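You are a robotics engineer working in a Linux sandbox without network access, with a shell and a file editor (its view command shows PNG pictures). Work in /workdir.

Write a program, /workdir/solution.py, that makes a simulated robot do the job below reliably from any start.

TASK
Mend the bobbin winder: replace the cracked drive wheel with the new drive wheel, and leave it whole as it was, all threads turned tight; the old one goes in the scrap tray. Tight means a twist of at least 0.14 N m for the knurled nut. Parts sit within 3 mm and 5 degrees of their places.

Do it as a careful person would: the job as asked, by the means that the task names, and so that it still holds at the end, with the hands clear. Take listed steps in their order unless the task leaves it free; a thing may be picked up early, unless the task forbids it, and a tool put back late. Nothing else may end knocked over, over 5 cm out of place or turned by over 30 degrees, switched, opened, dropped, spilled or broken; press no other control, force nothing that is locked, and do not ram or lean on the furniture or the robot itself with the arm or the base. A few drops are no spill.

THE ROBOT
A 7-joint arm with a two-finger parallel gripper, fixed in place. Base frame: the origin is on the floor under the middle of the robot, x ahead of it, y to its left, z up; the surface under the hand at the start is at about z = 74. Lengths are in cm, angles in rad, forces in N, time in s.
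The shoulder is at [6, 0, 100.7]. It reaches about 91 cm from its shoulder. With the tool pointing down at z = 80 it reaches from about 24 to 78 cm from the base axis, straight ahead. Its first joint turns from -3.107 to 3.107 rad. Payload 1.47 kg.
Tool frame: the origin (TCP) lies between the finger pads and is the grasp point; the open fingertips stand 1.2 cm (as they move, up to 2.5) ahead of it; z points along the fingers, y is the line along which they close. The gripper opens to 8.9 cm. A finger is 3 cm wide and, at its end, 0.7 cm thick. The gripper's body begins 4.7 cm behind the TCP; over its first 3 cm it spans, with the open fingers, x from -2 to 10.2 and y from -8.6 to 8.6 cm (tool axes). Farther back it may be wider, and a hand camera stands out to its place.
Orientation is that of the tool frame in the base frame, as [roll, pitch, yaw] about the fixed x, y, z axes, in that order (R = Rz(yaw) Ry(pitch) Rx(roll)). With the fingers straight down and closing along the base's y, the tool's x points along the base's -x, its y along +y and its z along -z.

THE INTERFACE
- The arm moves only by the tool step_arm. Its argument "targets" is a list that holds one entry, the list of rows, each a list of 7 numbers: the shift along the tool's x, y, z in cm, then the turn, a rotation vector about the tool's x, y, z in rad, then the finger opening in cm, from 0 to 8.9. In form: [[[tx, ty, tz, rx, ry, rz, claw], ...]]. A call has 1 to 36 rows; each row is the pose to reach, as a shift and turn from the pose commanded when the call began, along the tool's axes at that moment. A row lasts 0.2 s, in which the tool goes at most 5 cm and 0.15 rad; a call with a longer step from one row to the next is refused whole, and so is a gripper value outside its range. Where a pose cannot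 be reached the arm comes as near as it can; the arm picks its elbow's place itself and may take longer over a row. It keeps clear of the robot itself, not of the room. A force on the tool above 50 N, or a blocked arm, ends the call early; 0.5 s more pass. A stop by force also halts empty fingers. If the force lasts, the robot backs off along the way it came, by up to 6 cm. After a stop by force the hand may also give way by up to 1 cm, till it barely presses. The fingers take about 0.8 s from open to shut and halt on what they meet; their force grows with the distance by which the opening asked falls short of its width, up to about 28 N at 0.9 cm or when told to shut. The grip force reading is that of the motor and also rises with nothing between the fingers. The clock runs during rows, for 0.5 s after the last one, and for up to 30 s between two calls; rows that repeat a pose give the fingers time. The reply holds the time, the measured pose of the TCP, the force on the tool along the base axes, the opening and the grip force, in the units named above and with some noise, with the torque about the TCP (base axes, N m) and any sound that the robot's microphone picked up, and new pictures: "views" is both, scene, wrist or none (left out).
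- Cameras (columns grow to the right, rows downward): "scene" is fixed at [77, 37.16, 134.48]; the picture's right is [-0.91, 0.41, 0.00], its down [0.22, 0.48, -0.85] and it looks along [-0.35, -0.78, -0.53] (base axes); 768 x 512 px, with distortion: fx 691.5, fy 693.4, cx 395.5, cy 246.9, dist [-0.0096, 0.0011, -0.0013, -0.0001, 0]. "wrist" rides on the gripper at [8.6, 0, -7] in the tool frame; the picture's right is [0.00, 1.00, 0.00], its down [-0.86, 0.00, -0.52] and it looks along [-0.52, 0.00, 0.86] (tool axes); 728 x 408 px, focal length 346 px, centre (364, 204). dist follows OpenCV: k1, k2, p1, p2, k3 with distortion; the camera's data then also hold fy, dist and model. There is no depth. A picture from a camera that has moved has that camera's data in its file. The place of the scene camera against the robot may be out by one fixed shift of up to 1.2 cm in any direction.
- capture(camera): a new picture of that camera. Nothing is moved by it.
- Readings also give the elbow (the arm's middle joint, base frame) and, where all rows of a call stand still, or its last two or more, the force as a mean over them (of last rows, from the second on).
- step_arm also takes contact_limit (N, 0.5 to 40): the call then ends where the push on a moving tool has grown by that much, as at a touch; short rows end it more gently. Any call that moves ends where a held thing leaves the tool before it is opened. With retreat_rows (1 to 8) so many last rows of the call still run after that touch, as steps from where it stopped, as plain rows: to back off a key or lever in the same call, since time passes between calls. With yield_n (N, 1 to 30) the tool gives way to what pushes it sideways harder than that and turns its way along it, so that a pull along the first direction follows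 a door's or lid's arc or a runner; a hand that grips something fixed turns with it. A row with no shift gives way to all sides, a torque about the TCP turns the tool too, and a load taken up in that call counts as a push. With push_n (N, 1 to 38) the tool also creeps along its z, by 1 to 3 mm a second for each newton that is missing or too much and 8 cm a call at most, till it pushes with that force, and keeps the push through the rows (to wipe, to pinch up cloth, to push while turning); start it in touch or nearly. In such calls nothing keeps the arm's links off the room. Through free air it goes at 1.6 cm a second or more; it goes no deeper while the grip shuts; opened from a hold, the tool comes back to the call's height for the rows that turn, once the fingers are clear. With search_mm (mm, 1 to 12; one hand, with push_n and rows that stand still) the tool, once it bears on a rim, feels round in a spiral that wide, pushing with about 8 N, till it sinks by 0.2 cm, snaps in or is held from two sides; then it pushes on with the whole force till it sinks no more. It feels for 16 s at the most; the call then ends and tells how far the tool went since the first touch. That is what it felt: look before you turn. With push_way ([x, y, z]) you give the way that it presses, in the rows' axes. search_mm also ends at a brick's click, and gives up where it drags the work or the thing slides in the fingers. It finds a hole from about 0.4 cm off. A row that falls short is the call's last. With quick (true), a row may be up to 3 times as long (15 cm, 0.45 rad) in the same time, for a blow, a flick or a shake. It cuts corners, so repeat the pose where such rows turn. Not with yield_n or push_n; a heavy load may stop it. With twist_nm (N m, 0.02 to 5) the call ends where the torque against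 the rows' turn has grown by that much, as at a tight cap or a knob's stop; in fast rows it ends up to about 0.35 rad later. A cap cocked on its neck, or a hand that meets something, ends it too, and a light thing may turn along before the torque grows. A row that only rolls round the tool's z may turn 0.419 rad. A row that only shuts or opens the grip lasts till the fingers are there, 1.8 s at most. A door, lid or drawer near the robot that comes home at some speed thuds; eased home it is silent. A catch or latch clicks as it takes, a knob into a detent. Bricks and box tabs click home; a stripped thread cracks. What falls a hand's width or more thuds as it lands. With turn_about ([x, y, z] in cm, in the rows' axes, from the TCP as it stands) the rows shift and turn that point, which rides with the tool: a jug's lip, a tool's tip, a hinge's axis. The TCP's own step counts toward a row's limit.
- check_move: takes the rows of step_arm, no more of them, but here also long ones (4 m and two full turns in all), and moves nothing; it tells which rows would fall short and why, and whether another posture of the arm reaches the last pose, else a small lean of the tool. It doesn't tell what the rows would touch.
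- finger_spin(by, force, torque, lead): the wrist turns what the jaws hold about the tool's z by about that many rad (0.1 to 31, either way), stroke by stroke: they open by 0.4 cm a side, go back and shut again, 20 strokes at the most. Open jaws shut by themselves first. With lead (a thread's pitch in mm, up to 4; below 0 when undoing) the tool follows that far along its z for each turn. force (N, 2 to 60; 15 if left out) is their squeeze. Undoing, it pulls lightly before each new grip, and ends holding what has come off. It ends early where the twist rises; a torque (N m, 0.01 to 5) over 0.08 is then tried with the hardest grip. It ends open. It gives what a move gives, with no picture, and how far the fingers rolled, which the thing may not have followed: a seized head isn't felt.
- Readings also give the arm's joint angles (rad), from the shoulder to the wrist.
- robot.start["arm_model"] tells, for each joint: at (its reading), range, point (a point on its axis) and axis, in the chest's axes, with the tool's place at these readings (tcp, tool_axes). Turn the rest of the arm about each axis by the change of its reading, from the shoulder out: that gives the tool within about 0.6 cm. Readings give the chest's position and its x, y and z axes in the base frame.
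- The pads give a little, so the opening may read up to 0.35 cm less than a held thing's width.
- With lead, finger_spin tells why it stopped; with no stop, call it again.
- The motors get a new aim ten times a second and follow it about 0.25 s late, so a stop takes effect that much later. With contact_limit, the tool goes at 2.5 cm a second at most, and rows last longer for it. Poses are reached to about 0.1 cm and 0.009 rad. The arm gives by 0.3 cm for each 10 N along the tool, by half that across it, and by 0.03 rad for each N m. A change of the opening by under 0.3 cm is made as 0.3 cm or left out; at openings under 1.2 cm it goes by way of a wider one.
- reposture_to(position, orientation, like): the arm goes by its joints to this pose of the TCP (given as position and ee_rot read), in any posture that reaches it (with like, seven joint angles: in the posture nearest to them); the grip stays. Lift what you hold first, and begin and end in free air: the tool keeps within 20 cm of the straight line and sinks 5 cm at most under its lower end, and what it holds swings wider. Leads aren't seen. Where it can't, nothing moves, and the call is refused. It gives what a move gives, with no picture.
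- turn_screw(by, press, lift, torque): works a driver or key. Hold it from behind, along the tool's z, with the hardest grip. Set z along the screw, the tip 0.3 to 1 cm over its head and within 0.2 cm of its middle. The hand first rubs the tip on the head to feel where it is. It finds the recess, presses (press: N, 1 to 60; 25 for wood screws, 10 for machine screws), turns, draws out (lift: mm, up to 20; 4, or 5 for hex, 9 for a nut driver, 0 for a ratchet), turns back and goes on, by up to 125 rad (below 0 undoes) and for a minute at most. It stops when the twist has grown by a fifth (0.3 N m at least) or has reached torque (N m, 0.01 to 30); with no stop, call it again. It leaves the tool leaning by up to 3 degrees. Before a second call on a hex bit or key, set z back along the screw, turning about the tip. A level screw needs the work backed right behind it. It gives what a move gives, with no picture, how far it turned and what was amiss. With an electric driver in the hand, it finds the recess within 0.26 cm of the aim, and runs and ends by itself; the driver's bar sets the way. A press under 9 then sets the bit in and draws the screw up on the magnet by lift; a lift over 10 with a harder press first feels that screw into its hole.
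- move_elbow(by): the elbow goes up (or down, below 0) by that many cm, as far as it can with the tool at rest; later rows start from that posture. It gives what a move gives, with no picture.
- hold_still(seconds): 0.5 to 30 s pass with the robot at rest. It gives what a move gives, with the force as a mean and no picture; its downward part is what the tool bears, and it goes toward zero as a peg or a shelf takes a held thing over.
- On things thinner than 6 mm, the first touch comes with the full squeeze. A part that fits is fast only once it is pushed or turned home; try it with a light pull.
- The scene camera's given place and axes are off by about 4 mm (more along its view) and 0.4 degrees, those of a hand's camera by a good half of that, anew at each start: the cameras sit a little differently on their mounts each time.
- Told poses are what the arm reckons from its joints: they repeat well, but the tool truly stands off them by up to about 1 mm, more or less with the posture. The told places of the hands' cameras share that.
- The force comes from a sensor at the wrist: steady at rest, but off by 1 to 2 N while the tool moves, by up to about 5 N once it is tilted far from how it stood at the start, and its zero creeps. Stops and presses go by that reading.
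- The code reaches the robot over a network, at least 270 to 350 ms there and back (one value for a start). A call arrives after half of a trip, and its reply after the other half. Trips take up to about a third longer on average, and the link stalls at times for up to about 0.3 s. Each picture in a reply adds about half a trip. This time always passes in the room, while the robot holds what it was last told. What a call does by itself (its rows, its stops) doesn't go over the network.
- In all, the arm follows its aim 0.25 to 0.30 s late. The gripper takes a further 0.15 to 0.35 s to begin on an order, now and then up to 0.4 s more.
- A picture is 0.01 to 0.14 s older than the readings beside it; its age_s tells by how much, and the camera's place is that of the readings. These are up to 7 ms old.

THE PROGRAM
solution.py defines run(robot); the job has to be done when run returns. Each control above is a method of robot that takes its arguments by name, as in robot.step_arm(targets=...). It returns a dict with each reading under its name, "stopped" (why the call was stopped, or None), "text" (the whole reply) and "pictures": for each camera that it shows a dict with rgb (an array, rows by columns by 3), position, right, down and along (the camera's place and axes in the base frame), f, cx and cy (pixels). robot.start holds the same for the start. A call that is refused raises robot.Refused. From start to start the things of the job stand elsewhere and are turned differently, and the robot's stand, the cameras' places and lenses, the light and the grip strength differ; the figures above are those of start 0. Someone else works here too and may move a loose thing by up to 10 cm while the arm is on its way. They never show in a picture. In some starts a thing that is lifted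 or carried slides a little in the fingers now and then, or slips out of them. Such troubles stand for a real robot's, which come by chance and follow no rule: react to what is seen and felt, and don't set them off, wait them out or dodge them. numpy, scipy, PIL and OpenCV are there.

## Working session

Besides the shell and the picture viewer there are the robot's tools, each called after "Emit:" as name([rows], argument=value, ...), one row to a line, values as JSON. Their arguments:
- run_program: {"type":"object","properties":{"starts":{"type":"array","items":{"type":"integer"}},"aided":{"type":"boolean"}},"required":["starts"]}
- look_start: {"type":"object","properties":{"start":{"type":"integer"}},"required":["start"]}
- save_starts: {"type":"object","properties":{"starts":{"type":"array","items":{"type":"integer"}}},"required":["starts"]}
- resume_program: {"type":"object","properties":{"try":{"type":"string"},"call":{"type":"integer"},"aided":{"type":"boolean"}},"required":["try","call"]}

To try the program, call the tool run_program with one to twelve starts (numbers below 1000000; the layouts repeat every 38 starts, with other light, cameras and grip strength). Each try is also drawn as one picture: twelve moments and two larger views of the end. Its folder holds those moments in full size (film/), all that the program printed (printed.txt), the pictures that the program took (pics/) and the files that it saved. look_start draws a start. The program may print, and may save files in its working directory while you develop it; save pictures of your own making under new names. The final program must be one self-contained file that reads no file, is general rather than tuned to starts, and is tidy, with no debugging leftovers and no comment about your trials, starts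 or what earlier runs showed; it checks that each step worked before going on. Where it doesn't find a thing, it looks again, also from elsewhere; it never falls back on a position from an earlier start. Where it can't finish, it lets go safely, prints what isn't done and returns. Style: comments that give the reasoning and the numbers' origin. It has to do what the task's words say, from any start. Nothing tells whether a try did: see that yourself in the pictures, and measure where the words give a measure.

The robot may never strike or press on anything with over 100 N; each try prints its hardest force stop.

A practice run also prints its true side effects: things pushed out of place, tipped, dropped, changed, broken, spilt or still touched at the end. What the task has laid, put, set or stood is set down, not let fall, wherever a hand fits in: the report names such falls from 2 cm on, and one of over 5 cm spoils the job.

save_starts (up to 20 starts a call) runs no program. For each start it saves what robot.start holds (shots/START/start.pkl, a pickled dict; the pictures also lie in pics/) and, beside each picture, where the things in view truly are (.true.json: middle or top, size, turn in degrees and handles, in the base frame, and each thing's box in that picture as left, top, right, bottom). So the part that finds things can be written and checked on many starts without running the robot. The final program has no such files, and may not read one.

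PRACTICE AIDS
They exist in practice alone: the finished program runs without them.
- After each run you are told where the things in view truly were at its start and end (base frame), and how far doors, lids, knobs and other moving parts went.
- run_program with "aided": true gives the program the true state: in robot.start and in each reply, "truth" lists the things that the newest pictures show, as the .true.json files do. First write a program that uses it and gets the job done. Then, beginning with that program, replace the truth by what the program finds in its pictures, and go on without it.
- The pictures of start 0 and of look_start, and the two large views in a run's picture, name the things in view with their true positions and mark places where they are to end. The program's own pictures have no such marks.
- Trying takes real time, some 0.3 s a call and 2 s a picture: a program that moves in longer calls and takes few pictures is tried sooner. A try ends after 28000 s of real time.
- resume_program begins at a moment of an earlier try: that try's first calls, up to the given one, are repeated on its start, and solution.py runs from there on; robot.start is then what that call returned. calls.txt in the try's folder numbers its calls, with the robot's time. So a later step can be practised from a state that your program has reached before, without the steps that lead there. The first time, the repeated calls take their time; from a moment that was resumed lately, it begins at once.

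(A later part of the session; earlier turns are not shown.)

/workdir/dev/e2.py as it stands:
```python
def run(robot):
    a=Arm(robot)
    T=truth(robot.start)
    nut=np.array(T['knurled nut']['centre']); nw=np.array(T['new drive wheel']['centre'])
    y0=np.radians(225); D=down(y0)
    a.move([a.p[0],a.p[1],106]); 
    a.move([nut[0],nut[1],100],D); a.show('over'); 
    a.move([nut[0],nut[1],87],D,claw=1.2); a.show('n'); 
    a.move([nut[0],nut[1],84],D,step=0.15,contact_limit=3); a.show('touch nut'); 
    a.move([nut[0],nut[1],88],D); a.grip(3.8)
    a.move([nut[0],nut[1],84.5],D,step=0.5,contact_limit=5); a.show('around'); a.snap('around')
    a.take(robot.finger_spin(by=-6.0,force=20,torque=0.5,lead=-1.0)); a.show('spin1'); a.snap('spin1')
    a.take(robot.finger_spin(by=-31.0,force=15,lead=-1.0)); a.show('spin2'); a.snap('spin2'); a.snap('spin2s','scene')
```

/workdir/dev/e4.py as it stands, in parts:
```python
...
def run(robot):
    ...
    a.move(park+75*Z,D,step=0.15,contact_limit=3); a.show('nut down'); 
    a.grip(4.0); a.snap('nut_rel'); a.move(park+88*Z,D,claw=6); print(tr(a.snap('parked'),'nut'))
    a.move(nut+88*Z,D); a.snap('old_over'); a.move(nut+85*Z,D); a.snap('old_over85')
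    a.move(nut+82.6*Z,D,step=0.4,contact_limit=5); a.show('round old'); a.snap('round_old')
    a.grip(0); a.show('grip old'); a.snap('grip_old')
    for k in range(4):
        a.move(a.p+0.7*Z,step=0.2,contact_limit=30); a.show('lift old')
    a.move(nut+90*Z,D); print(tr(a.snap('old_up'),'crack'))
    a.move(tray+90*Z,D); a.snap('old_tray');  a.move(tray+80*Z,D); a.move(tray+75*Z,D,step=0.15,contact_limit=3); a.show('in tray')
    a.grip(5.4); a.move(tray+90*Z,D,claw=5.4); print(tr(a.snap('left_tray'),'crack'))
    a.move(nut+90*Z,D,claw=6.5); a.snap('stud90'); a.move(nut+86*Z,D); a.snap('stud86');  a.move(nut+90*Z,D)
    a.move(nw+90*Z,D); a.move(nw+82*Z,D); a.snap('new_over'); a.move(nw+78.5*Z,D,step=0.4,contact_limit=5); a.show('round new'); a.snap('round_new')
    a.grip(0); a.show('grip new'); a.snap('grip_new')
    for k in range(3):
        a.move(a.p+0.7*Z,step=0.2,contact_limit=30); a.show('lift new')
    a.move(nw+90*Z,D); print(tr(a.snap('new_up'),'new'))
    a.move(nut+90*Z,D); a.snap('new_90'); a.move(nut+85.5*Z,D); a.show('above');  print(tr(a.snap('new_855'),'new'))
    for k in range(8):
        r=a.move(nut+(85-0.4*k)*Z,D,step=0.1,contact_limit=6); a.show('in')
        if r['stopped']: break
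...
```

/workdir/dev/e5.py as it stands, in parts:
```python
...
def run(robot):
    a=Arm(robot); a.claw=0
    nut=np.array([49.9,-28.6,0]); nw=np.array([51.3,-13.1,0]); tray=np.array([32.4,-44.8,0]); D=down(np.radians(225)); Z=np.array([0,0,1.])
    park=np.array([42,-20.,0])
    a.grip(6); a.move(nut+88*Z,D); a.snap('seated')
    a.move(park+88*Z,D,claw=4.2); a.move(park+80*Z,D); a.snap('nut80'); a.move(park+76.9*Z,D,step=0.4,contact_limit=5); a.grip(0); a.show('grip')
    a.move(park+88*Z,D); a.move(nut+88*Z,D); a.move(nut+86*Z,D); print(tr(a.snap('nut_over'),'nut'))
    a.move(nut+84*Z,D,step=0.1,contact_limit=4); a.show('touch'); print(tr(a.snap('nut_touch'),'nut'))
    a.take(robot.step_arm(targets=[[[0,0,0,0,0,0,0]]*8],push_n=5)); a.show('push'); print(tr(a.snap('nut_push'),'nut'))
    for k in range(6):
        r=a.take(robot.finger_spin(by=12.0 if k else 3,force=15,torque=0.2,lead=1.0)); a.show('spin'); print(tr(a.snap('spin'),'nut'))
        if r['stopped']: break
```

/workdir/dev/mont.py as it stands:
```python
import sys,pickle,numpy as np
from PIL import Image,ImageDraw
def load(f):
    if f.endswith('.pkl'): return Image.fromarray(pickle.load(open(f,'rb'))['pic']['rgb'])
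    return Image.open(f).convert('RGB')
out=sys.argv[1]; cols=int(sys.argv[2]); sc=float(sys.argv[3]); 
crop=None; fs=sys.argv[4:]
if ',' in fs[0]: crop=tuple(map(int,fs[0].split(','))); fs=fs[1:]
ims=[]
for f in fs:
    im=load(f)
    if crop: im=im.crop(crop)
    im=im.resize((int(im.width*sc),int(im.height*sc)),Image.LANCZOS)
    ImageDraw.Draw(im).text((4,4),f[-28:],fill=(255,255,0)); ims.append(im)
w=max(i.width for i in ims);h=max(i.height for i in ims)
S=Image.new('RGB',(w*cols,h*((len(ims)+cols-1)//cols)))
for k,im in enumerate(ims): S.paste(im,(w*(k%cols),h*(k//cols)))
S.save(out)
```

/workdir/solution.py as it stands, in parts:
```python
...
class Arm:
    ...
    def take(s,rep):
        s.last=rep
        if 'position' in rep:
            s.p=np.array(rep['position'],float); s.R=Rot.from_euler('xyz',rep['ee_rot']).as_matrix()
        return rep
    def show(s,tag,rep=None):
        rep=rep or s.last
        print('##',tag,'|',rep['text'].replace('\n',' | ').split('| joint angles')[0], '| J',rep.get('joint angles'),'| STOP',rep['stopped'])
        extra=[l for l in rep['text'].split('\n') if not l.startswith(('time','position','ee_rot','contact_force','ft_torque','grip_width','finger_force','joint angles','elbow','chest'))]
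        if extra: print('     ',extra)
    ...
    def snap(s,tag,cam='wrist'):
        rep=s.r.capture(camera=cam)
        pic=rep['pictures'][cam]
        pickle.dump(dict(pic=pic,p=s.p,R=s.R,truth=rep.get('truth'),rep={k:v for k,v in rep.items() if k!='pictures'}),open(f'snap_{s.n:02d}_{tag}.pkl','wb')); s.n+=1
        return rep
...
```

```bash
cd /workdir; cat > dev/aided.py <<'E'
import numpy as np, pickle
from scipy.spatial.transform import Rotation as Rot
Z=np.array([0,0,1.])
def down(yaw):
    c,s=np.cos(yaw),np.sin(yaw)
    return np.array([[c,s,0],[s,-c,0],[0,0,-1.]])
class Lost(Exception): pass
class Arm:
    def __init__(s,robot):
        s.r=robot; s.T={}; s.take(robot.start); s.claw=8.9; s.n=0; s.sync()
    def sync(s): s.cp=s.p.copy(); s.cR=s.R.copy()
    def take(s,rep):
        s.last=rep
        s.p=np.array(rep['position'],float); s.R=Rot.from_euler('xyz',rep['ee_rot']).as_matrix(); s.q=np.array(rep['joint angles'])
        s.see(rep)
        ex=[l for l in rep['text'].split('\n') if not l.startswith(('time','position','ee_rot','contact_force','ft_torque','grip_width','finger_force','joint','elbow','chest','mean','stopped in row','fingers rolled','strokes'))]
        if ex or (rep['stopped'] and 'as much as was asked' not in rep['stopped']): print('   !!',rep['time'],ex,rep['stopped'],np.round(s.p,1),rep['grip_width'])
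        return rep
    def see(s,rep):
        for x in rep.get('truth') or []:
            o=s.T.get(x['name'])
            if o and 'centre' in x and x['name'] in ('scrap tray','peg block','bobbin winder','leaflet') and np.linalg.norm(np.subtract(o['centre'],x['centre']))>0.15: print('   MOVED',x['name'],o['centre'],o['yaw'],x['centre'],x['yaw'],s.last['time'])
            s.T[x['name']]=x
    def at(s,name): return np.array(s.T[name]['centre'])*[1,1,0]
    def show(s,tag):
        r=s.last; print('##',tag,r['time'],r['position'],r['ee_rot'],'F',r['contact_force'],'T',r['ft_torque'],'w',r['grip_width'],'J',np.round(s.q,2),r['stopped'] and r['stopped'][:40],r.get('fingers rolled',''))
    def yaw(s):
        y=np.arctan2(s.cR[1,0],s.cR[0,0]); guess=2*np.pi+np.arctan2(s.p[1],s.p[0]-6)-s.q[6]
        return y+2*np.pi*np.round((guess-y)/(2*np.pi))
    def turn(s,yaw):
        ang=s.yaw()-yaw
        if abs(ang)<0.3: return
        n=int(np.ceil(abs(ang)/0.35))
        s.take(s.r.step_arm(targets=[[[0,0,0,0,0,float(ang*k/n),s.claw] for k in range(1,n+1)]]))
        s.cR=s.cR@Rot.from_rotvec([0,0,ang]).as_matrix()
    def move(s,p,yaw=None,claw=None,step=3.0,**kw):
        if claw is not None: s.claw=claw
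        if yaw is not None: s.turn(yaw)
        R=s.cR if yaw is None else down(yaw)
        p=np.asarray(p,float)
        d=s.cR.T@(p-s.cp); w=Rot.from_matrix(s.cR.T@R).as_rotvec()
        n=min(36,max(1,int(np.ceil(max(np.linalg.norm(d)/step,np.linalg.norm(w)/0.12)))))
        rows=[[*map(float,d*k/n),*map(float,w*k/n),s.claw] for k in range(1,n+1)]
        rep=s.take(s.r.step_arm(targets=[rows],**kw))
        if rep['stopped'] or 'out of reach' in rep['text']:
            t=np.clip((s.p-s.cp)@(p-s.cp)/max(1e-9,(p-s.cp)@(p-s.cp)),0,1)
            s.cR=s.cR@Rot.from_rotvec(w*t).as_matrix(); s.cp=s.cp+t*(p-s.cp)
            if np.linalg.norm(s.cp-s.p)>0.3: s.sync()
            if rep['stopped'] and 'as much as was asked' not in rep['stopped']: raise Lost(rep['stopped'])
        else: s.cp=p; s.cR=R
        return rep
    def fine(s,p,yaw):
        for k in range(3):
            s.move(p,yaw)
            if np.linalg.norm(s.p-p)<0.08 and Rot.from_matrix(s.R.T@down(yaw)).magnitude()<0.008: break
            s.sync()
    def grip(s,w):
        s.claw=w
        return s.take(s.r.step_arm(targets=[[[0,0,0,0,0,0,w]]*2]))
    def snap(s,tag,cam='wrist',say=None):
        rep=s.r.capture(camera=cam); s.see(rep)
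        pic=rep['pictures'][cam]
        pickle.dump(dict(pic=pic,p=s.p,R=s.R,truth=list(s.T.values()),w=s.last['grip_width']),open(f'snap_{s.n:02d}_{tag}.pkl','wb')); s.n+=1
        if say:
            x=s.T[say]; print('   ',tag,say,x['centre'],'tilt',x['tilt'],'in hand',np.round(s.R.T@(x['centre']-s.p),2))
NUT,OLD,NEW,TRAY='knurled nut','cracked drive wheel','new drive wheel','scrap tray'
def run(robot):
    a=Arm(robot)
    try: job(a,robot)
    except Lost as e:
        print('LOST',e); a.snap('lost0'); a.take(robot.hold_still(seconds=3)); a.snap('lost1'); a.snap('lost_s','scene'); print(a.T)
        a.sync(); a.move([*a.p[:2],98],claw=8.9); a.snap('lost2'); a.snap('lost_s','scene'); print([(k,a.T[k]['centre'],a.T[k]['tilt']) for k in (NUT,OLD,NEW)])
def job(a,robot):
    Y=np.radians(225); nut=a.at(NUT); u=np.array([-1,-1,0])/2**.5; v=np.array([1,-1,0])/2**.5
    a.move([*a.p[:2],110])
    o=nut+3*u+[-14,0,110]; az=np.arctan2(o[1],o[0]-6)
    a.take(robot.reposture_to(position=list(map(float,o)),orientation=[np.pi,0,np.pi],like=[float(az),0,0,1.6,0,1.4,float(np.pi+az)])); a.sync(); a.show('overview')
    a.snap('overview'); a.snap('overview','scene')
    nut=a.at(NUT)
    a.move(nut+96*Z,Y); a.snap('cal96')
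    for dy in (0,90,180):
        a.move(nut+87*Z,Y+np.radians(dy)); a.snap('cal%d'%dy)
    a.move(nut+91*Z); a.snap('cal180h')
    a.move(nut+87*Z,Y,claw=3.8); a.fine(nut+86.5*Z,Y)
    a.move(nut+84.4*Z,Y,step=0.5,contact_limit=5); a.show('around'); a.snap('around')
    for k in range(8):
        r=a.take(robot.finger_spin(by=-31.0,force=15,torque=0.6,lead=-1.0)); a.sync(); a.show('undo')
        if r['stopped']: break
    a.claw=0
    a.move(a.cp+3*Z,step=0.5); a.snap('nut_off',say=NUT); a.move(nut+88.5*Z,Y); a.snap('nut_over',say=NUT)
    park=nut+8*u-13*v
    a.move(park+88*Z,Y); a.move(park+78.5*Z); a.snap('nut_low',say=NUT); a.move(park+75*Z,step=0.15,contact_limit=3); a.show('parked')
    a.grip(4.2); a.move(park+84*Z); a.snap('parked',say=NUT); a.move(park+88*Z,claw=6)
    a.move(nut+88*Z); a.snap('old88'); a.fine(nut+85*Z,Y); a.snap('old85')
    a.move(nut+82.6*Z,step=0.4,contact_limit=5); a.grip(0); a.snap('old_grip',say=OLD)
    a.move(nut+85.5*Z,step=0.4); a.move(nut+90*Z); a.snap('old_up',say=OLD)
    t=a.at(TRAY); a.move(t+92*Z-3*u); a.snap('old_tray',say=OLD); t=a.at(TRAY); a.move(t+80*Z); a.move(t+75*Z,step=0.15,contact_limit=3); a.show('in tray')
    a.grip(5.4); a.move(t+90*Z); a.snap('left_tray',say=OLD)
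    a.move(nut+90*Z,claw=6.5); a.move(nut+86*Z); a.snap('stud86'); a.move(nut+90*Z)
    n=a.at(NEW); a.move(n+90*Z); a.snap('new90'); n=a.at(NEW); a.fine(n+82*Z,Y); a.snap('new82'); 
    a.move(n+78.5*Z,step=0.4,contact_limit=5); a.grip(0); a.snap('new_grip',say=NEW)
    a.move(n+81*Z,step=0.4); a.move(n+88*Z); a.snap('new_up',say=NEW)
    a.move(nut+88*Z); a.snap('new_over',say=NEW)
    off=(np.array(a.T[NEW]['centre'])-a.p)*[1,1,0]
    a.fine(nut-off+85.6*Z,Y); a.snap('new_856',say=NEW)
    a.move(nut-off+82*Z,step=0.12,contact_limit=6); a.show('new in'); a.snap('new_in',say=NEW)
    if a.T[NEW]['centre'][2]>81.05:
        a.take(robot.step_arm(targets=[[[0,0,0,0,0,0,0]]*4],push_n=10,search_mm=4)); a.sync(); a.show('search'); print(a.last['text']); a.snap('new_in2',say=NEW)
    a.grip(6); a.move(a.cp+6*Z); a.snap('seated',say=NEW)
    k=a.at(NUT); a.move(k+88*Z,claw=4.2); a.snap('nut88'); k=a.at(NUT); a.fine(k+80*Z,Y); a.snap('nut80'); a.move(k+76.85*Z,step=0.4,contact_limit=5); a.grip(0); a.snap('nut_grip',say=NUT)
    a.move(k+88*Z); a.move(nut+88*Z); a.snap('nut_over2',say=NUT)
    off=(np.array(a.T[NUT]['centre'])-a.p)*[1,1,0]
    a.fine(nut-off+86.2*Z,Y); a.move(nut-off+84*Z,step=0.1,contact_limit=4); a.show('nut touch'); a.snap('nut_touch',say=NUT)
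    for k in range(8):
        r=a.take(robot.finger_spin(by=31.0,force=15,torque=0.25,lead=1.0)); a.sync(); a.show('do up'); a.snap('spin',say=NUT)
        if r['stopped']: break
    a.claw=a.last['grip_width']; a.move(a.cp+4*Z); a.move(nut+88*Z,Y); a.snap('end',say=NUT)
E
cp dev/aided.py solution.py
```

```text
(no output)
```

Emit:
run_program(starts=[1,5,7,8,24,30], aided=true)

```text
start 1: the program ran to its end; ended at 487 s after 110 calls; force stops 0; side effects: none; picture: runs/009_start1/film.png
truly, at the start (base frame, cm): new drive wheel middle [63.9, -23.0, 76.8], turned -53.0 degrees; knurled nut middle [60.5, -39.2, 82.5], turned -135.0 degrees; cracked drive wheel middle [60.5, -39.2, 80.9], turned -135.0 degrees; winder scrap top [42.3, -59.9, 74.4], turned -110.0 degrees
truly, at the end (base frame, cm): new drive wheel middle [60.5, -39.2, 80.9], turned -58.0 degrees; knurled nut middle [60.5, -39.2, 82.5], turned 52.0 degrees; bobbin winder middle [56.9, -42.8, 79.0], turned -135.0 degrees; peg block middle [63.9, -23.0, 75.3], turned -143.0 degrees; leaflet middle [80.5, -55.0, 87.3], turned -129.0 degrees; scrap tray middle [42.3, -59.9, 75.5], turned -110.0 degrees
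from two sides; the commanded pose is now the measured one [ 60.5 -39.2  82.6] 4.28
## search 296.3 [60.48, -39.16, 82.65] [3.138, -0.004, -2.356] F [-0.1, -1.4, 1.4] T [0.01, -0.05, 0.01] w 4.28 J [-0.37  0.9  -0.42  1.18  0.35  1.14  1.57] stopped in row 4: it sank and bears agai 
time: 296.3
position: [60.48, -39.16, 82.65]
ee_rot: [3.138, -0.004, -2.356]
contact_force: [-0.1, -1.4, 1.4]
mean force: [-1.94, -0.11, 4.6]
ft_torque: [0.01, -0.05, 0.01]
grip_width: 4.28
finger_force: 26.0
joint angles: [-0.37, 0.899, -0.415, 1.176, 0.351, 1.14, 1.566]
elbow: [29.4, -11.3, 115.21]
joints allow a turn about the tool's z of: [1.571, -5.061]
the tool went since the first touch: [-0.19, -0.07, -2.26]
chest position: [-0.01, 0.0, 100.68]
chest axes: [[1.0, 0.0, 0.0], [0.0, 1.0, 0.0], [0.0, 0.0, 1.0]]
stopped in row 4: it sank and bears again, or is held from two sides; the commanded pose is now the measured one
    new_in2 new drive wheel [60.4, -39.2, 80.9] tilt 0 in hand [0.08 0.02 1.75]
    seated new drive wheel [60.4, -39.2, 80.9] tilt 0 in hand [0.08 0.04 7.7 ]
    nut_grip knurled nut [45.6, -35.7, 74.9] tilt 0 in hand [0.03 0.01 1.96]
    nut_over2 knurled nut [60.5, -39.2, 86.0] tilt 0 in hand [-0.02  0.03  1.94]
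## nut touch 318.6 [60.51, -39.24, 85.08] [-3.14, 0.002, -2.356] F [-0.3, 0.4, -0.4] T [-0.03, -0.03, 0.0] w 2.49 J [-0.37  0.87 -0.43  1.16  0.35  1.18  1.56] stopped in row 12: the force on the tool 
    nut_touch knurled nut [60.5, -39.3, 83.1] tilt 0 in hand [ 0.05 -0.03  1.98]
## do up 382.1 [60.46, -39.3, 84.89] [3.131, -0.002, 2.694] F [-0.4, 0.2, 0.2] T [-0.03, -0.07, 0.0] w 3.8 J [-0.27  0.92 -0.61  1.14  0.52  1.23  2.72] None 16.93
    spin knurled nut [60.5, -39.3, 82.9] tilt 0 in hand [-0.04 -0.    1.99]
## do up 444.9 [60.54, -39.29, 84.66] [-3.131, 0.012, 2.7] F [-0.3, 0.0, 0.3] T [0.0, -0.05, 0.0] w 3.8 J [-0.25  0.92 -0.62  1.17  0.51  1.19  2.72] None 15.708
    spin knurled nut [60.5, -39.3, 82.6] tilt 0 in hand [ 0.06 -0.    2.06]
   !! 482.2 ['stopped: the twist at the wrist rose to the torque asked for'] the twist at the wrist rose to the torque asked for [ 60.5 -39.2  84.5] 3.8
## do up 482.2 [60.48, -39.24, 84.54] [3.138, -0.011, -1.567] F [-0.2, 0.2, 0.1] T [-0.03, -0.03, 0.01] w 3.8 J [-0.45  0.85 -0.28  1.18  0.22  1.14  0.84] the twist at the wrist rose to the torqu 5.131
    spin knurled nut [60.5, -39.2, 82.5] tilt 0 in hand [-0.06 -0.03  2.04]
    end knurled nut [60.5, -39.2, 82.5] tilt 0 in hand [0.02 0.05 5.57]

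start 5: the program ran to its end; ended at 479 s after 107 calls; force stops 0; side effects: none; picture: runs/009_start5/film.png
truly, at the start (base frame, cm): new drive wheel middle [51.4, -27.4, 76.8], turned -48.0 degrees; knurled nut middle [49.9, -42.8, 82.5], turned -135.0 degrees; cracked drive wheel middle [49.9, -42.8, 80.9], turned -135.0 degrees; winder scrap top [30.0, -61.5, 74.4], turned -124.0 degrees; peg block middle [51.4, -27.4, 75.3], turned -138.0 degrees; bobbin winder middle [46.3, -46.3, 79.0], turned -135.0 degrees; leaflet middle [59.8, -62.3, 87.3], turned -130.0 degrees
truly, at the end (base frame, cm): new drive wheel middle [49.9, -42.8, 80.9], turned -48.0 degrees; knurled nut middle [49.9, -42.8, 82.5], turned 48.0 degrees; cracked drive wheel middle [30.1, -61.6, 75.1], turned -141.0 degrees; winder scrap top [30.0, -61.5, 74.4], turned -124.0 degrees; bobbin winder middle [46.4, -46.3, 79.0], turned -135.0 degrees; peg block middle [51.4, -27.5, 75.3], turned -138.0 degrees; leaflet middle [59.8, -62.3, 87.3], turned -130.0 degrees; scrap tray middle [30.0, -61.5, 75.5], turned -124.0 degrees
0.01 -0.07  1.65]
    old_tray cracked drive wheel [32.2, -59.5, 90.3] tilt 1 in hand [-0.01 -0.05  1.65]
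## in tray 249.8 [30.07, -61.56, 76.79] [3.14, 0.0, -2.352] F [0.1, 0.1, 0.6] T [-0.01, 0.01, 0.02] w 4.37 J [-0.88  0.96 -0.48  1.28  0.46  1.01  0.92] stopped in row 25: the force on the tool 
    left_tray cracked drive wheel [30.1, -61.6, 75.1] tilt 0 in hand [-0.06 -0.12 14.88]
    new_grip new drive wheel [51.4, -27.5, 76.8] tilt 1 in hand [0.04 0.02 1.77]
    new_up new drive wheel [51.4, -27.5, 86.4] tilt 1 in hand [0.01 0.01 1.72]
    new_over new drive wheel [49.9, -42.9, 86.3] tilt 1 in hand [0.03 0.02 1.75]
    new_856 new drive wheel [49.9, -42.7, 83.8] tilt 1 in hand [-0.02  0.04  1.77]
## new in 286.0 [49.96, -42.73, 82.66] [-3.142, 0.0, -2.351] F [0.0, 0.1, 0.5] T [-0.03, -0.03, 0.02] w 4.41 J [-0.39  0.69 -0.48  1.56  0.36  0.98  1.36] stopped in row 28: the force on the tool 
    new_in new drive wheel [49.9, -42.7, 80.9] tilt 1 in hand [0.02 0.06 1.76]
    seated new drive wheel [49.9, -42.8, 80.9] tilt 0 in hand [ 0.06 -0.07  7.76]
    nut_grip knurled nut [35.1, -39.4, 74.9] tilt 0 in hand [ 0.04 -0.04  1.94]
    nut_over2 knurled nut [49.8, -42.8, 86.0] tilt 0 in hand [0.   0.07 1.92]
## nut touch 309.8 [49.93, -42.76, 85.07] [3.138, 0.004, -2.36] F [-0.9, 2.5, 1.0] T [0.09, -0.07, 0.02] w 2.47 J [-0.38  0.66 -0.51  1.54  0.36  1.04  1.38] stopped in row 13: the force on the tool 
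    nut_touch knurled nut [49.9, -42.8, 83.1] tilt 0 in hand [ 0.06 -0.01  1.97]
## do up 373.9 [49.83, -42.8, 84.98] [3.136, 0.014, 2.351] F [-0.3, 0.3, -0.1] T [-0.03, -0.06, 0.01] w 3.8 J [-0.19  0.74 -0.78  1.55  0.58  1.08  2.82] None 17.279
    spin knurled nut [49.9, -42.8, 82.9] tilt 0 in hand [-0.02  0.04  2.08]
## do up 437.8 [49.89, -42.82, 84.82] [-3.136, 0.009, 2.351] F [-0.3, 0.3, 0.1] T [-0.04, -0.05, 0.01] w 3.8 J [-0.18  0.75 -0.79  1.54  0.58  1.08  2.83] None 15.708
    spin knurled nut [49.9, -42.8, 82.6] tilt 0 in hand [0.03 0.03 2.22]
   !! 473.8 ['stopped: the twist at the wrist rose to the torque asked for'] the twist at the wrist rose to the torque asked for [ 49.9 -42.8  84.8] 3.8
## do up 473.8 [49.86, -42.75, 84.76] [3.136, -0.012, -1.37] F [-0.3, 0.2, -0.1] T [-0.03, -0.07, 0.01] w 3.8 J [-0.51  0.62 -0.33  1.57  0.22  0.99  0.47] the twist at the wrist rose to the torqu 4.485
    spin knurled nut [49.9, -42.8, 82.5] tilt 0 in hand [ 0.03 -0.04  2.26]
    end knurled nut [49.9, -42.8, 82.5] tilt 0 in hand [-0.    0.04  5.54]

start 7: the program ran to its end; ended at 473 s after 106 calls; force stops 0; side effects: none; picture: runs/009_start7/film.png
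truly, at the start (base frame, cm): new drive wheel middle [58.5, -20.0, 76.8], turned -9.0 degrees; knurled nut middle [49.9, -28.6, 82.5], turned -135.0 degrees; cracked drive wheel middle [49.9, -28.6, 80.9], turned -135.0 degrees; winder scrap top [34.6, -49.1, 74.4], turned -138.0 degrees; bobbin winder middle [46.3, -32.2, 79.0], turned -135.0 degrees; scrap tray middle [34.6, -49.1, 75.5], turned -138.0 degrees; peg block middle [58.5, -20.0, 75.3], turned -99.0 degrees; leaflet middle [56.5, -61.4, 87.3], turned -129.0 degrees
truly, at the end (base frame, cm): new drive wheel middle [49.8, -28.6, 80.9], turned -8.0 degrees; knurled nut middle [49.8, -28.6, 82.5], turned 47.0 degrees; cracked drive wheel middle [34.4, -49.1, 75.1], turned -135.0 degrees; winder scrap top [34.6, -49.1, 74.4], turned -138.0 degrees; bobbin winder middle [46.3, -32.2, 79.0], turned -135.0 degrees; peg block middle [58.5, -20.0, 75.3], turned -99.0 degrees; scrap tray middle [34.6, -49.1, 75.5], turned -138.0 degrees; leaflet middle [56.5, -61.4, 87.3], turned -129.0 degrees
  1.59]
    old_tray cracked drive wheel [36.6, -46.9, 90.3] tilt 0 in hand [ 0.14 -0.03  1.66]
## in tray 247.1 [34.51, -49.03, 76.78] [-3.14, 0.0, -2.356] F [0.2, 0.8, 0.7] T [-0.07, 0.05, -0.02] w 4.41 J [-1.04  0.59  0.    1.83  0.    0.72  1.31] stopped in row 25: the force on the tool 
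    left_tray cracked drive wheel [34.4, -49.1, 75.1] tilt 0 in hand [ 1.800e-01 -1.000e-02  1.488e+01]
    new_grip new drive wheel [58.5, -20.0, 76.8] tilt 1 in hand [ 0.04 -0.03  1.79]
    new_up new drive wheel [58.5, -20.0, 86.3] tilt 1 in hand [ 0.04 -0.02  1.74]
    new_over new drive wheel [49.9, -28.7, 86.3] tilt 1 in hand [ 0.07 -0.06  1.77]
    new_856 new drive wheel [49.9, -28.5, 83.9] tilt 1 in hand [0.06 0.   1.72]
## new in 284.2 [49.92, -28.53, 82.66] [3.14, 0.002, -2.356] F [0.1, -1.3, 0.7] T [-0.05, 0.01, -0.02] w 4.35 J [-0.72  0.36  0.15  2.   -0.07  0.78  1.83] stopped in row 28: the force on the tool 
    new_in new drive wheel [49.9, -28.6, 80.9] tilt 1 in hand [ 0.07 -0.04  1.76]
    seated new drive wheel [49.9, -28.6, 80.9] tilt 0 in hand [ 0.09 -0.17  7.77]
    nut_grip knurled nut [35.0, -25.0, 74.9] tilt 0 in hand [0.02 0.04 1.94]
    nut_over2 knurled nut [49.9, -28.6, 86.1] tilt 0 in hand [-0.   0.   1.9]
## nut touch 306.5 [49.84, -28.61, 85.05] [3.14, 0.002, -2.356] F [0.0, 0.1, 0.0] T [-0.03, 0.02, -0.03] w 2.49 J [-0.72  0.32  0.16  1.98 -0.06  0.84  1.82] stopped in row 13: the force on the tool 
    nut_touch knurled nut [49.8, -28.6, 83.1] tilt 0 in hand [0.03 0.03 1.95]
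## do up 370.3 [49.86, -28.64, 84.85] [3.135, 0.0, 2.878] F [0.2, 0.1, 0.6] T [-0.01, 0.01, -0.03] w 3.8 J [-0.06  0.38 -0.56  1.98  0.27  0.86  2.64] None 16.755
    spin knurled nut [49.8, -28.6, 82.9] tilt 0 in hand [0.07 0.01 1.95]
## do up 432.4 [49.83, -28.6, 84.65] [-3.135, 0.012, 2.342] F [0.3, 0.1, 0.4] T [0.01, 0.03, -0.04] w 3.8 J [ 0.2   0.46 -0.84  1.99  0.43  0.87  3.07] None 16.232
    spin knurled nut [49.8, -28.6, 82.6] tilt 0 in hand [ 0.05 -0.01  2.05]
   !! 468.2 ['stopped: the twist at the wrist rose to the torque asked for'] the twist at the wrist rose to the torque asked for [ 49.8 -28.6  84.6] 3.8
## do up 468.2 [49.84, -28.61, 84.65] [3.136, -0.016, -1.37] F [0.5, 0.2, 0.2] T [-0.02, 0.06, -0.04] w 3.8 J [-0.2   0.34 -0.4   2.    0.16  0.83  0.69] the twist at the wrist rose to the torqu 4.503
    spin knurled nut [49.8, -28.6, 82.5] tilt 0 in hand [-0.05  0.03  2.15]
    end knurled nut [49.8, -28.6, 82.5] tilt 0 in hand [0.04 0.07 5.45]

start 8: the program ran to its end; ended at 478 s after 107 calls; force stops 0; side effects: none; picture: runs/009_start8/film.png
truly, at the start (base frame, cm): new drive wheel middle [71.9, -19.9, 76.8], turned -71.0 degrees; knurled nut middle [64.0, -28.6, 82.5], turned -135.0 degrees; cracked drive wheel middle [64.0, -28.6, 80.9], turned -135.0 degrees; winder scrap top [49.5, -50.9, 74.4], turned -146.0 degrees; bobbin winder middle [60.5, -32.1, 79.0], turned -135.0 degrees; peg block middle [71.9, -19.9, 75.3], turned -161.0 degrees
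truly, at the end (base frame, cm): new drive wheel middle [64.0, -28.6, 80.9], turned -71.0 degrees; knurled nut middle [64.0, -28.6, 82.5], turned 49.0 degrees; bobbin winder middle [60.5, -32.1, 79.0], turned -135.0 degrees; peg block middle [71.9, -19.9, 75.3], turned -161.0 degrees; leaflet middle [87.1, -42.2, 87.3], turned -153.0 degrees; scrap tray middle [49.5, -50.9, 75.5], turned -146.0 degrees
4]
    old_tray cracked drive wheel [51.6, -48.8, 90.3] tilt 1 in hand [ 0.07 -0.01  1.65]
## in tray 247.6 [49.55, -50.89, 76.78] [-3.14, -0.002, -2.353] F [-0.3, 0.2, 0.6] T [0.0, -0.04, 0.02] w 4.4 J [-0.59  0.98 -0.44  1.22  0.42  1.03  1.28] stopped in row 24: the force on the tool 
    left_tray cracked drive wheel [49.5, -51.0, 75.1] tilt 0 in hand [ 0.11 -0.07 14.86]
    new_grip new drive wheel [71.9, -19.9, 76.8] tilt 1 in hand [-0.   -0.06  1.64]
    new_up new drive wheel [71.8, -20.0, 86.3] tilt 1 in hand [ 0.07 -0.02  1.6 ]
    new_over new drive wheel [63.9, -28.7, 86.2] tilt 1 in hand [ 0.12 -0.02  1.73]
    new_856 new drive wheel [64.0, -28.6, 84.0] tilt 1 in hand [ 0.08 -0.02  1.65]
## new in 286.2 [64.05, -28.56, 82.56] [3.136, 0.002, -2.356] F [-0.4, 0.7, 0.6] T [-0.04, 0.01, 0.01] w 4.4 J [-0.17  0.8  -0.42  1.35  0.34  1.06  1.71] stopped in row 30: the force on the tool 
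    new_in new drive wheel [64.0, -28.6, 80.9] tilt 1 in hand [ 0.07 -0.    1.66]
    seated new drive wheel [64.0, -28.6, 80.9] tilt 0 in hand [0.01 0.02 7.52]
    nut_grip knurled nut [49.2, -25.0, 74.9] tilt 0 in hand [-0.12 -0.01  1.94]
    nut_over2 knurled nut [64.0, -28.5, 86.0] tilt 0 in hand [-0.07  0.01  1.99]
## nut touch 310.1 [63.91, -28.62, 85.09] [-3.142, -0.002, -2.356] F [-0.4, 0.0, 0.6] T [-0.02, -0.03, 0.03] w 2.48 J [-0.16  0.77 -0.44  1.34  0.33  1.11  1.72] stopped in row 13: the force on the tool 
    nut_touch knurled nut [64.0, -28.6, 83.1] tilt 0 in hand [-0.08 -0.05  1.99]
## do up 372.3 [64.06, -28.62, 84.78] [3.134, 0.004, 2.692] F [0.3, 0.3, 0.2] T [-0.05, 0.03, 0.02] w 3.8 J [-0.03  0.83 -0.65  1.33  0.52  1.15  2.86] None 16.93
    spin knurled nut [64.0, -28.6, 82.9] tilt 0 in hand [ 0.07 -0.02  1.88]
## do up 436.6 [63.95, -28.53, 84.57] [3.129, 0.002, 2.69] F [0.5, 0.1, -0.1] T [-0.01, 0.07, 0.01] w 3.8 J [-0.03  0.83 -0.65  1.34  0.52  1.14  2.86] None 15.708
    spin knurled nut [64.0, -28.6, 82.6] tilt 0 in hand [-0.07 -0.07  1.97]
   !! 473.6 ['stopped: the twist at the wrist rose to the torque asked for'] the twist at the wrist rose to the torque asked for [ 64.  -28.6  84.5] 3.8
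## do up 473.6 [63.96, -28.56, 84.52] [-3.131, 0.017, -1.638] F [0.3, -0.3, -0.1] T [0.03, 0.03, 0.02] w 3.8 J [-0.26  0.74 -0.3   1.36  0.25  1.07  1.04] the twist at the wrist rose to the torqu 5.079
    spin knurled nut [64.0, -28.6, 82.5] tilt 0 in hand [ 0.07 -0.02  2.02]
    end knurled nut [64.0, -28.6, 82.5] tilt 0 in hand [-0.01 -0.    5.51]

start 24: the program ran to its end; ended at 482 s after 110 calls; force stops 0; side effects: none; picture: runs/009_start24/film.png
truly, at the start (base frame, cm): new drive wheel middle [56.7, -29.1, 76.8], turned -38.0 degrees; knurled nut middle [46.3, -39.2, 82.5], turned -135.0 degrees; cracked drive wheel middle [46.3, -39.2, 80.9], turned -135.0 degrees; winder scrap top [30.1, -57.2, 74.4], turned -139.0 degrees; bobbin winder middle [42.8, -42.8, 79.0], turned -135.0 degrees; scrap tray middle [30.1, -57.2, 75.5], turned -139.0 degrees
truly, at the end (base frame, cm): new drive wheel middle [46.3, -39.1, 80.9], turned -38.0 degrees; knurled nut middle [46.3, -39.2, 82.5], turned 47.0 degrees; bobbin winder middle [42.8, -42.7, 79.0], turned -135.0 degrees; peg block middle [56.6, -29.0, 75.3], turned -128.0 degrees; leaflet middle [56.0, -70.4, 87.3], turned -116.0 degrees
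s held from two sides; the commanded pose is now the measured one [ 46.3 -39.2  82.6] 4.37
## search 292.1 [46.34, -39.23, 82.58] [-3.138, -0.002, -2.362] F [0.3, -0.7, 0.7] T [0.03, 0.03, 0.01] w 4.37 J [-0.7   0.47 -0.08  1.83  0.04  0.83  1.56] stopped in row 4: it sank and bears agai 
time: 292.1
position: [46.34, -39.23, 82.58]
ee_rot: [-3.138, -0.002, -2.362]
contact_force: [0.3, -0.7, 0.7]
mean force: [-1.8, 0.53, 4.47]
ft_torque: [0.03, 0.03, 0.01]
grip_width: 4.37
finger_force: 27.4
joint angles: [-0.703, 0.473, -0.075, 1.834, 0.044, 0.834, 1.562]
elbow: [19.52, -11.91, 124.41]
joints allow a turn about the tool's z of: [2.094, -5.236]
the tool went since the first touch: [-0.05, 0.06, -1.3]
chest position: [0.01, 0.01, 100.69]
chest axes: [[1.0, 0.0, 0.0], [0.0, 1.0, 0.0], [0.0, 0.0, 1.0]]
stopped in row 4: it sank and bears again, or is held from two sides; the commanded pose is now the measured one
    new_in2 new drive wheel [46.3, -39.2, 80.9] tilt 1 in hand [0.   0.06 1.68]
    seated new drive wheel [46.3, -39.2, 80.9] tilt 0 in hand [0.01 0.08 7.7 ]
    nut_grip knurled nut [31.4, -35.6, 74.9] tilt 0 in hand [0.09 0.05 1.91]
    nut_over2 knurled nut [46.3, -39.2, 86.1] tilt 0 in hand [0.02 0.07 1.87]
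## nut touch 314.5 [46.39, -39.19, 85.04] [-3.142, -0.001, -2.353] F [0.2, -0.3, 0.2] T [0.02, 0.04, 0.0] w 2.47 J [-0.69  0.44 -0.09  1.81  0.05  0.9   1.55] stopped in row 13: the force on the tool 
    nut_touch knurled nut [46.3, -39.2, 83.1] tilt 0 in hand [0.07 0.06 1.94]
## do up 379.6 [46.3, -39.27, 84.79] [-3.141, 0.002, 2.172] F [-0.1, -0.4, 0.1] T [0.07, -0.01, 0.0] w 3.79 J [-0.08  0.6  -0.82  1.79  0.52  0.98  3.  ] None 17.453
    spin knurled nut [46.3, -39.2, 82.9] tilt 0 in hand [0.06 0.04 1.89]
## do up 441.7 [46.29, -39.3, 84.59] [3.135, 0.01, 2.166] F [0.0, -0.7, 0.3] T [0.12, -0.01, -0.01] w 3.79 J [-0.04  0.61 -0.86  1.8   0.56  0.97  2.98] None 15.708
    spin knurled nut [46.3, -39.2, 82.6] tilt 0 in hand [0.1  0.05 1.99]
   !! 477.2 ['stopped: the twist at the wrist rose to the torque asked for'] the twist at the wrist rose to the torque asked for [ 46.3 -39.3  84.5] 3.79
## do up 477.2 [46.29, -39.28, 84.49] [-3.135, -0.004, -1.344] F [0.1, -0.3, 0.3] T [0.05, 0.02, -0.01] w 3.79 J [-0.44  0.47 -0.37  1.82  0.22  0.89  0.43] the twist at the wrist rose to the torqu 4.503
    spin knurled nut [46.3, -39.2, 82.5] tilt 0 in hand [-0.08 -0.01  1.99]
    end knurled nut [46.3, -39.2, 82.5] tilt 0 in hand [0.   0.05 5.5 ]

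start 30: the program ran to its end; ended at 495 s after 105 calls; force stops 0; side effects: none; picture: runs/009_start30/film.png
truly, at the start (base frame, cm): new drive wheel middle [53.0, -22.5, 76.8], turned -49.0 degrees; knurled nut middle [60.5, -32.1, 82.5], turned -135.0 degrees; cracked drive wheel middle [60.5, -32.1, 80.9], turned -135.0 degrees; winder scrap top [42.1, -50.6, 74.4], turned -165.0 degrees
truly, at the end (base frame, cm): new drive wheel middle [60.5, -32.1, 80.9], turned -49.0 degrees; knurled nut middle [60.4, -32.1, 82.5], turned 46.0 degrees; cracked drive wheel middle [42.1, -50.8, 75.1], turned -135.0 degrees; winder scrap top [42.1, -50.6, 74.4], turned -165.0 degrees; bobbin winder middle [56.9, -35.7, 79.0], turned -135.0 degrees; peg block middle [53.0, -22.5, 75.3], turned -139.0 degrees; scrap tray middle [42.1, -50.6, 75.5], turned -165.0 degrees; leaflet middle [75.3, -61.7, 87.3], turned -137.0 degrees
 1.72]
    old_tray cracked drive wheel [44.2, -48.6, 90.2] tilt 1 in hand [0.17 0.01 1.8 ]
## in tray 262.4 [42.17, -50.67, 76.89] [3.141, 0.004, -2.351] F [-0.4, -0.2, 0.6] T [0.06, -0.05, 0.01] w 4.41 J [-0.59  0.82 -0.47  1.52  0.44  0.91  1.14] stopped in row 24: the force on the tool 
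    left_tray cracked drive wheel [42.1, -50.8, 75.1] tilt 0 in hand [ 0.21 -0.04 14.93]
    new_grip new drive wheel [53.0, -22.5, 76.8] tilt 0 in hand [ 0.01 -0.03  1.75]
    new_up new drive wheel [53.0, -22.6, 86.3] tilt 0 in hand [ 0.02 -0.04  1.79]
    new_over new drive wheel [60.6, -32.1, 86.3] tilt 0 in hand [-0.03 -0.01  1.71]
    new_856 new drive wheel [60.5, -32.2, 83.9] tilt 0 in hand [ 0.01 -0.09  1.76]
## new in 300.4 [60.48, -32.08, 82.65] [3.14, 0.003, -2.351] F [-0.7, -0.8, 0.6] T [0.12, -0.12, 0.01] w 4.35 J [-0.21  0.75 -0.45  1.45  0.36  1.02  1.62] stopped in row 29: the force on the tool 
    new_in new drive wheel [60.5, -32.1, 80.9] tilt 0 in hand [ 0.01 -0.03  1.75]
    seated new drive wheel [60.5, -32.1, 80.9] tilt 0 in hand [-0.   -0.05  7.72]
    nut_grip knurled nut [45.7, -28.6, 74.9] tilt 0 in hand [ 0.04 -0.04  1.9 ]
    nut_over2 knurled nut [60.5, -32.1, 86.1] tilt 0 in hand [ 0.02 -0.    1.89]
## nut touch 323.7 [60.47, -32.05, 85.03] [3.14, 0.003, -2.351] F [-0.2, 0.7, 0.3] T [0.06, -0.08, 0.01] w 2.49 J [-0.19  0.72 -0.47  1.43  0.35  1.08  1.62] stopped in row 13: the force on the tool 
    nut_touch knurled nut [60.4, -32.1, 83.1] tilt 0 in hand [0.09 0.01 1.93]
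## do up 387.8 [60.41, -32.06, 84.87] [-3.133, 0.008, 2.688] F [-0.6, -0.7, 0.2] T [0.14, -0.09, 0.01] w 3.81 J [-0.04  0.78 -0.69  1.44  0.52  1.1   2.78] None 16.93
    spin knurled nut [60.4, -32.1, 82.9] tilt 0 in hand [ 0.01 -0.02  1.97]
## do up 451.9 [60.37, -32.05, 84.7] [-3.138, 0.005, 2.683] F [-0.5, -0.5, 0.3] T [0.1, -0.09, 0.01] w 3.81 J [-0.04  0.78 -0.69  1.44  0.52  1.1   2.78] None 15.708
    spin knurled nut [60.4, -32.1, 82.6] tilt 0 in hand [-0.04 -0.02  2.1 ]
   !! 489.2 ['stopped: the twist at the wrist rose to the torque asked for'] the twist at the wrist rose to the torque asked for [ 60.4 -32.   84.7] 3.81
## do up 489.2 [60.45, -31.98, 84.66] [3.137, -0.018, -1.462] F [0.0, -0.6, 0.1] T [0.12, 0.0, 0.01] w 3.81 J [-0.3   0.69 -0.31  1.46  0.21  1.03  0.82] the twist at the wrist rose to the torqu 4.922
    spin knurled nut [60.4, -32.1, 82.5] tilt 0 in hand [0.07 0.05 2.16]
    end knurled nut [60.4, -32.1, 82.5] tilt 0 in hand [0.05 0.09 5.56]
```

```bash
cd /workdir; for d in runs/009_*; do echo $d; grep -E "MOVED|LOST|overview|parked|undo|nut_off|nut_low|old_up" $d/printed.txt | cut -c1-170 | sed -E 's/F \[.*J/J/'; done | head -70; python3 dev/mont.py /tmp/a.png 3 0.9 runs/009_*/snap_00_*
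```

```text
runs/009_start1
## overview 3.0 [44.43, -41.28, 109.97] [3.14, -0.002, -3.14] J [-0.78  0.34 -0.05  1.22  0.02  1.58  2.31] None 
## undo 97.1 [60.44, -39.29, 84.7] [3.131, 0.003, 2.527] J [-0.93  0.89  0.5   1.17 -0.4   1.18 -2.96] None -17.453
## undo 161.0 [60.46, -39.25, 84.91] [-3.14, -0.007, 2.365] J [-0.85  0.87  0.38  1.14 -0.31  1.19 -2.84] None -12.392
## undo 206.9 [60.45, -39.25, 85.62] [-3.137, 0.0, 2.37] J [-0.84  0.85  0.36  1.15 -0.3   1.19 -2.85] it has come off i
    nut_off knurled nut [60.4, -39.2, 86.7] tilt 1 in hand [ 0.06 -0.03  1.9 ]
    nut_low knurled nut [45.6, -35.7, 76.7] tilt 1 in hand [-0.01  0.04  1.78]
## parked 222.9 [45.64, -35.72, 76.65] [3.14, -0.003, -2.356] J [-0.29  0.56 -0.47  1.97  0.38  0.7   1.36] stopped in row
    parked knurled nut [45.6, -35.7, 74.9] tilt 0 in hand [-0.03  0.01  9.1 ]
    old_up cracked drive wheel [60.4, -39.3, 88.3] tilt 0 in hand [ 0.01 -0.03  1.7 ]
runs/009_start24
## overview 2.6 [30.27, -41.3, 110.0] [-3.14, 0.0, -3.142] J [-1.06  0.01  0.02  1.65  0.    1.48  2.1 ] None 
## undo 95.7 [46.34, -39.29, 84.63] [-3.131, -0.005, 2.542] J [-1.3   0.52  0.61  1.8  -0.38  0.94 -3.06] None -17.453
## undo 158.3 [46.36, -39.32, 84.78] [-3.136, 0.003, 2.548] J [-1.33  0.53  0.64  1.8  -0.39  0.94 -3.06] None -12.566
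## undo 203.5 [46.26, -39.33, 85.38] [3.14, 0.005, 2.555] J [-1.37  0.53  0.69  1.8  -0.4   0.95 -3.06] it has come off i
    nut_off knurled nut [46.3, -39.3, 86.7] tilt 1 in hand [0.09 0.08 1.76]
    nut_low knurled nut [31.5, -35.6, 76.7] tilt 0 in hand [-0.09  0.09  1.83]
## parked 219.8 [31.53, -35.74, 76.67] [3.138, 0.002, -2.353] J [-0.84  0.27 -0.11  2.36  0.06  0.52  1.36] stopped in row 1
    parked knurled nut [31.5, -35.6, 74.9] tilt 0 in hand [-0.    0.05  9.1 ]
    old_up cracked drive wheel [46.2, -39.1, 88.3] tilt 0 in hand [-0.1   0.06  1.62]
runs/009_start30
## overview 7.5 [44.38, -34.28, 110.0] [3.142, -0.001, 3.14] J [-0.61  0.14 -0.13  1.49  0.02  1.51  2.4 ] None 
## undo 105.0 [60.48, -32.08, 84.81] [3.14, 0.011, 2.714] J [-0.94  0.74  0.56  1.45 -0.41  1.06 -3.01] None -17.628
## undo 167.6 [60.45, -32.08, 85.01] [3.131, -0.007, 2.545] J [-0.85  0.71  0.43  1.43 -0.3   1.07 -2.91] None -12.392
## undo 214.1 [60.43, -32.14, 85.72] [3.132, -0.009, 2.374] J [-0.81  0.7   0.38  1.42 -0.26  1.08 -2.77] it has come off
    nut_off knurled nut [60.4, -32.2, 86.7] tilt 1 in hand [-0.05 -0.08  2.08]
    nut_low knurled nut [45.6, -28.7, 76.4] tilt 1 in hand [0.04 0.   2.13]
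## parked 230.5 [45.68, -28.58, 77.01] [-3.142, 0.004, -2.351] J [-0.15  0.43 -0.48  2.16  0.34  0.62  1.48] stopped in r
    parked knurled nut [45.7, -28.6, 74.9] tilt 0 in hand [-0.02 -0.04  9.12]
    old_up cracked drive wheel [60.4, -32.3, 88.3] tilt 1 in hand [ 0.2  -0.08  1.72]
runs/009_start5
## overview 3.6 [33.84, -44.84, 109.94] [-3.142, 0.0, -3.14] J [-0.97  0.19 -0.05  1.43  0.01  1.52  2.12] None 
## undo 97.7 [49.86, -42.74, 84.8] [-3.133, -0.002, 2.363] J [-1.13  0.65  0.47  1.55 -0.34  1.02 -2.93] None -17.279
## undo 160.1 [49.85, -42.78, 84.95] [-3.141, 0.002, 2.37] J [-1.05  0.62  0.35  1.55 -0.24  1.   -3.  ] None -12.566
## undo 205.0 [49.85, -42.75, 85.63] [-3.135, 0.007, 2.365] J [-1.02  0.61  0.32  1.56 -0.22  1.01 -3.  ] it has come off
    nut_off knurled nut [49.8, -42.8, 86.6] tilt 0 in hand [ 0.01 -0.02  1.99]
    nut_low knurled nut [35.0, -39.3, 76.6] tilt 0 in hand [0.01 0.02 1.82]
## parked 220.9 [35.08, -39.37, 76.73] [-3.141, 0.0, -2.349] J [-0.42  0.45 -0.51  2.15  0.37  0.62  1.15] stopped in row
    parked knurled nut [35.1, -39.4, 74.9] tilt 0 in hand [-0.03 -0.1   9.11]
    old_up cracked drive wheel [49.9, -42.9, 88.4] tilt 1 in hand [-0.01 -0.07  1.65]
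runs/009_start7
## overview 2.4 [33.79, -30.69, 109.99] [-3.14, 0.003, 3.14] J [-1.07 -0.22  0.2   1.89  0.04  1.46  2.27] None 
## undo 95.1 [49.81, -28.62, 84.8] [3.138, 0.009, 2.618] J [-1.05  0.36  0.5   2.   -0.22  0.84 -3.04] None -17.628
## undo 170.3 [49.82, -28.62, 85.11] [3.137, -0.007, 2.801] J [-1.39  0.48  0.89  1.96 -0.47  0.93 -3.06] None -15.882
## undo 201.8 [49.85, -28.68, 85.77] [-3.135, -0.009, 2.808] J [-1.38  0.47  0.89  1.95 -0.46  0.94 -3.07] it has come of
    nut_off knurled nut [49.8, -28.7, 86.7] tilt 1 in hand [ 0.01 -0.02  2.05]
    nut_low knurled nut [35.0, -25.0, 75.7] tilt 0 in hand [0.01 0.02 2.72]
## parked 216.7 [35.04, -25.03, 77.61] [3.138, 0.004, -2.355] J [-0.83  0.11  0.12  2.56 -0.02  0.48  1.66] stopped in row
    parked knurled nut [35.1, -25.1, 74.9] tilt 0 in hand [ 0.06 -0.12  9.16]
    old_up cracked drive wheel [49.8, -28.6, 88.3] tilt 0 in hand [ 0.1  -0.1   1.59]
runs/009_start8
## overview 3.4 [47.88, -30.64, 110.07] [3.14, -0.002, 3.138] J [-0.61  0.16 -0.02  1.47  0.    1.52  2.51] None 
## undo 97.4 [63.96, -28.56, 84.68] [-3.134, -0.007, 2.705] J [-0.82  0.8   0.55  1.33 -0.44  1.13 -2.93] None -17.628
## undo 159.8 [64.02, -28.62, 84.96] [-3.14, 0.003, 2.539] J [-0.75  0.76  0.43  1.35 -0.33  1.1  -2.82] None -12.392
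## undo 204.1 [63.96, -28.62, 85.66] [3.133, 0.007, 2.538] J [-0.75  0.75  0.41  1.35 -0.3   1.1  -2.83] it has come off i
    nut_off knurled nut [64.0, -28.6, 86.7] tilt 1 in hand [ 0.03 -0.01  1.99]
    nut_low knurled nut [49.2, -25.1, 76.5] tilt 1 in hand [-0.01 -0.05  2.  ]
## parked 219.3 [49.19, -25.06, 76.93] [-3.14, -0.001, -2.353] J [-0.06  0.46 -0.47  2.12  0.34  0.63  1.59] stopped in row
    parked knurled nut [49.2, -25.1, 74.9] tilt 0 in hand [ 0.01 -0.09  9.09]
    old_up cracked drive wheel [64.0, -28.6, 88.3] tilt 1 in hand [-0.04 -0.02  1.64]
```

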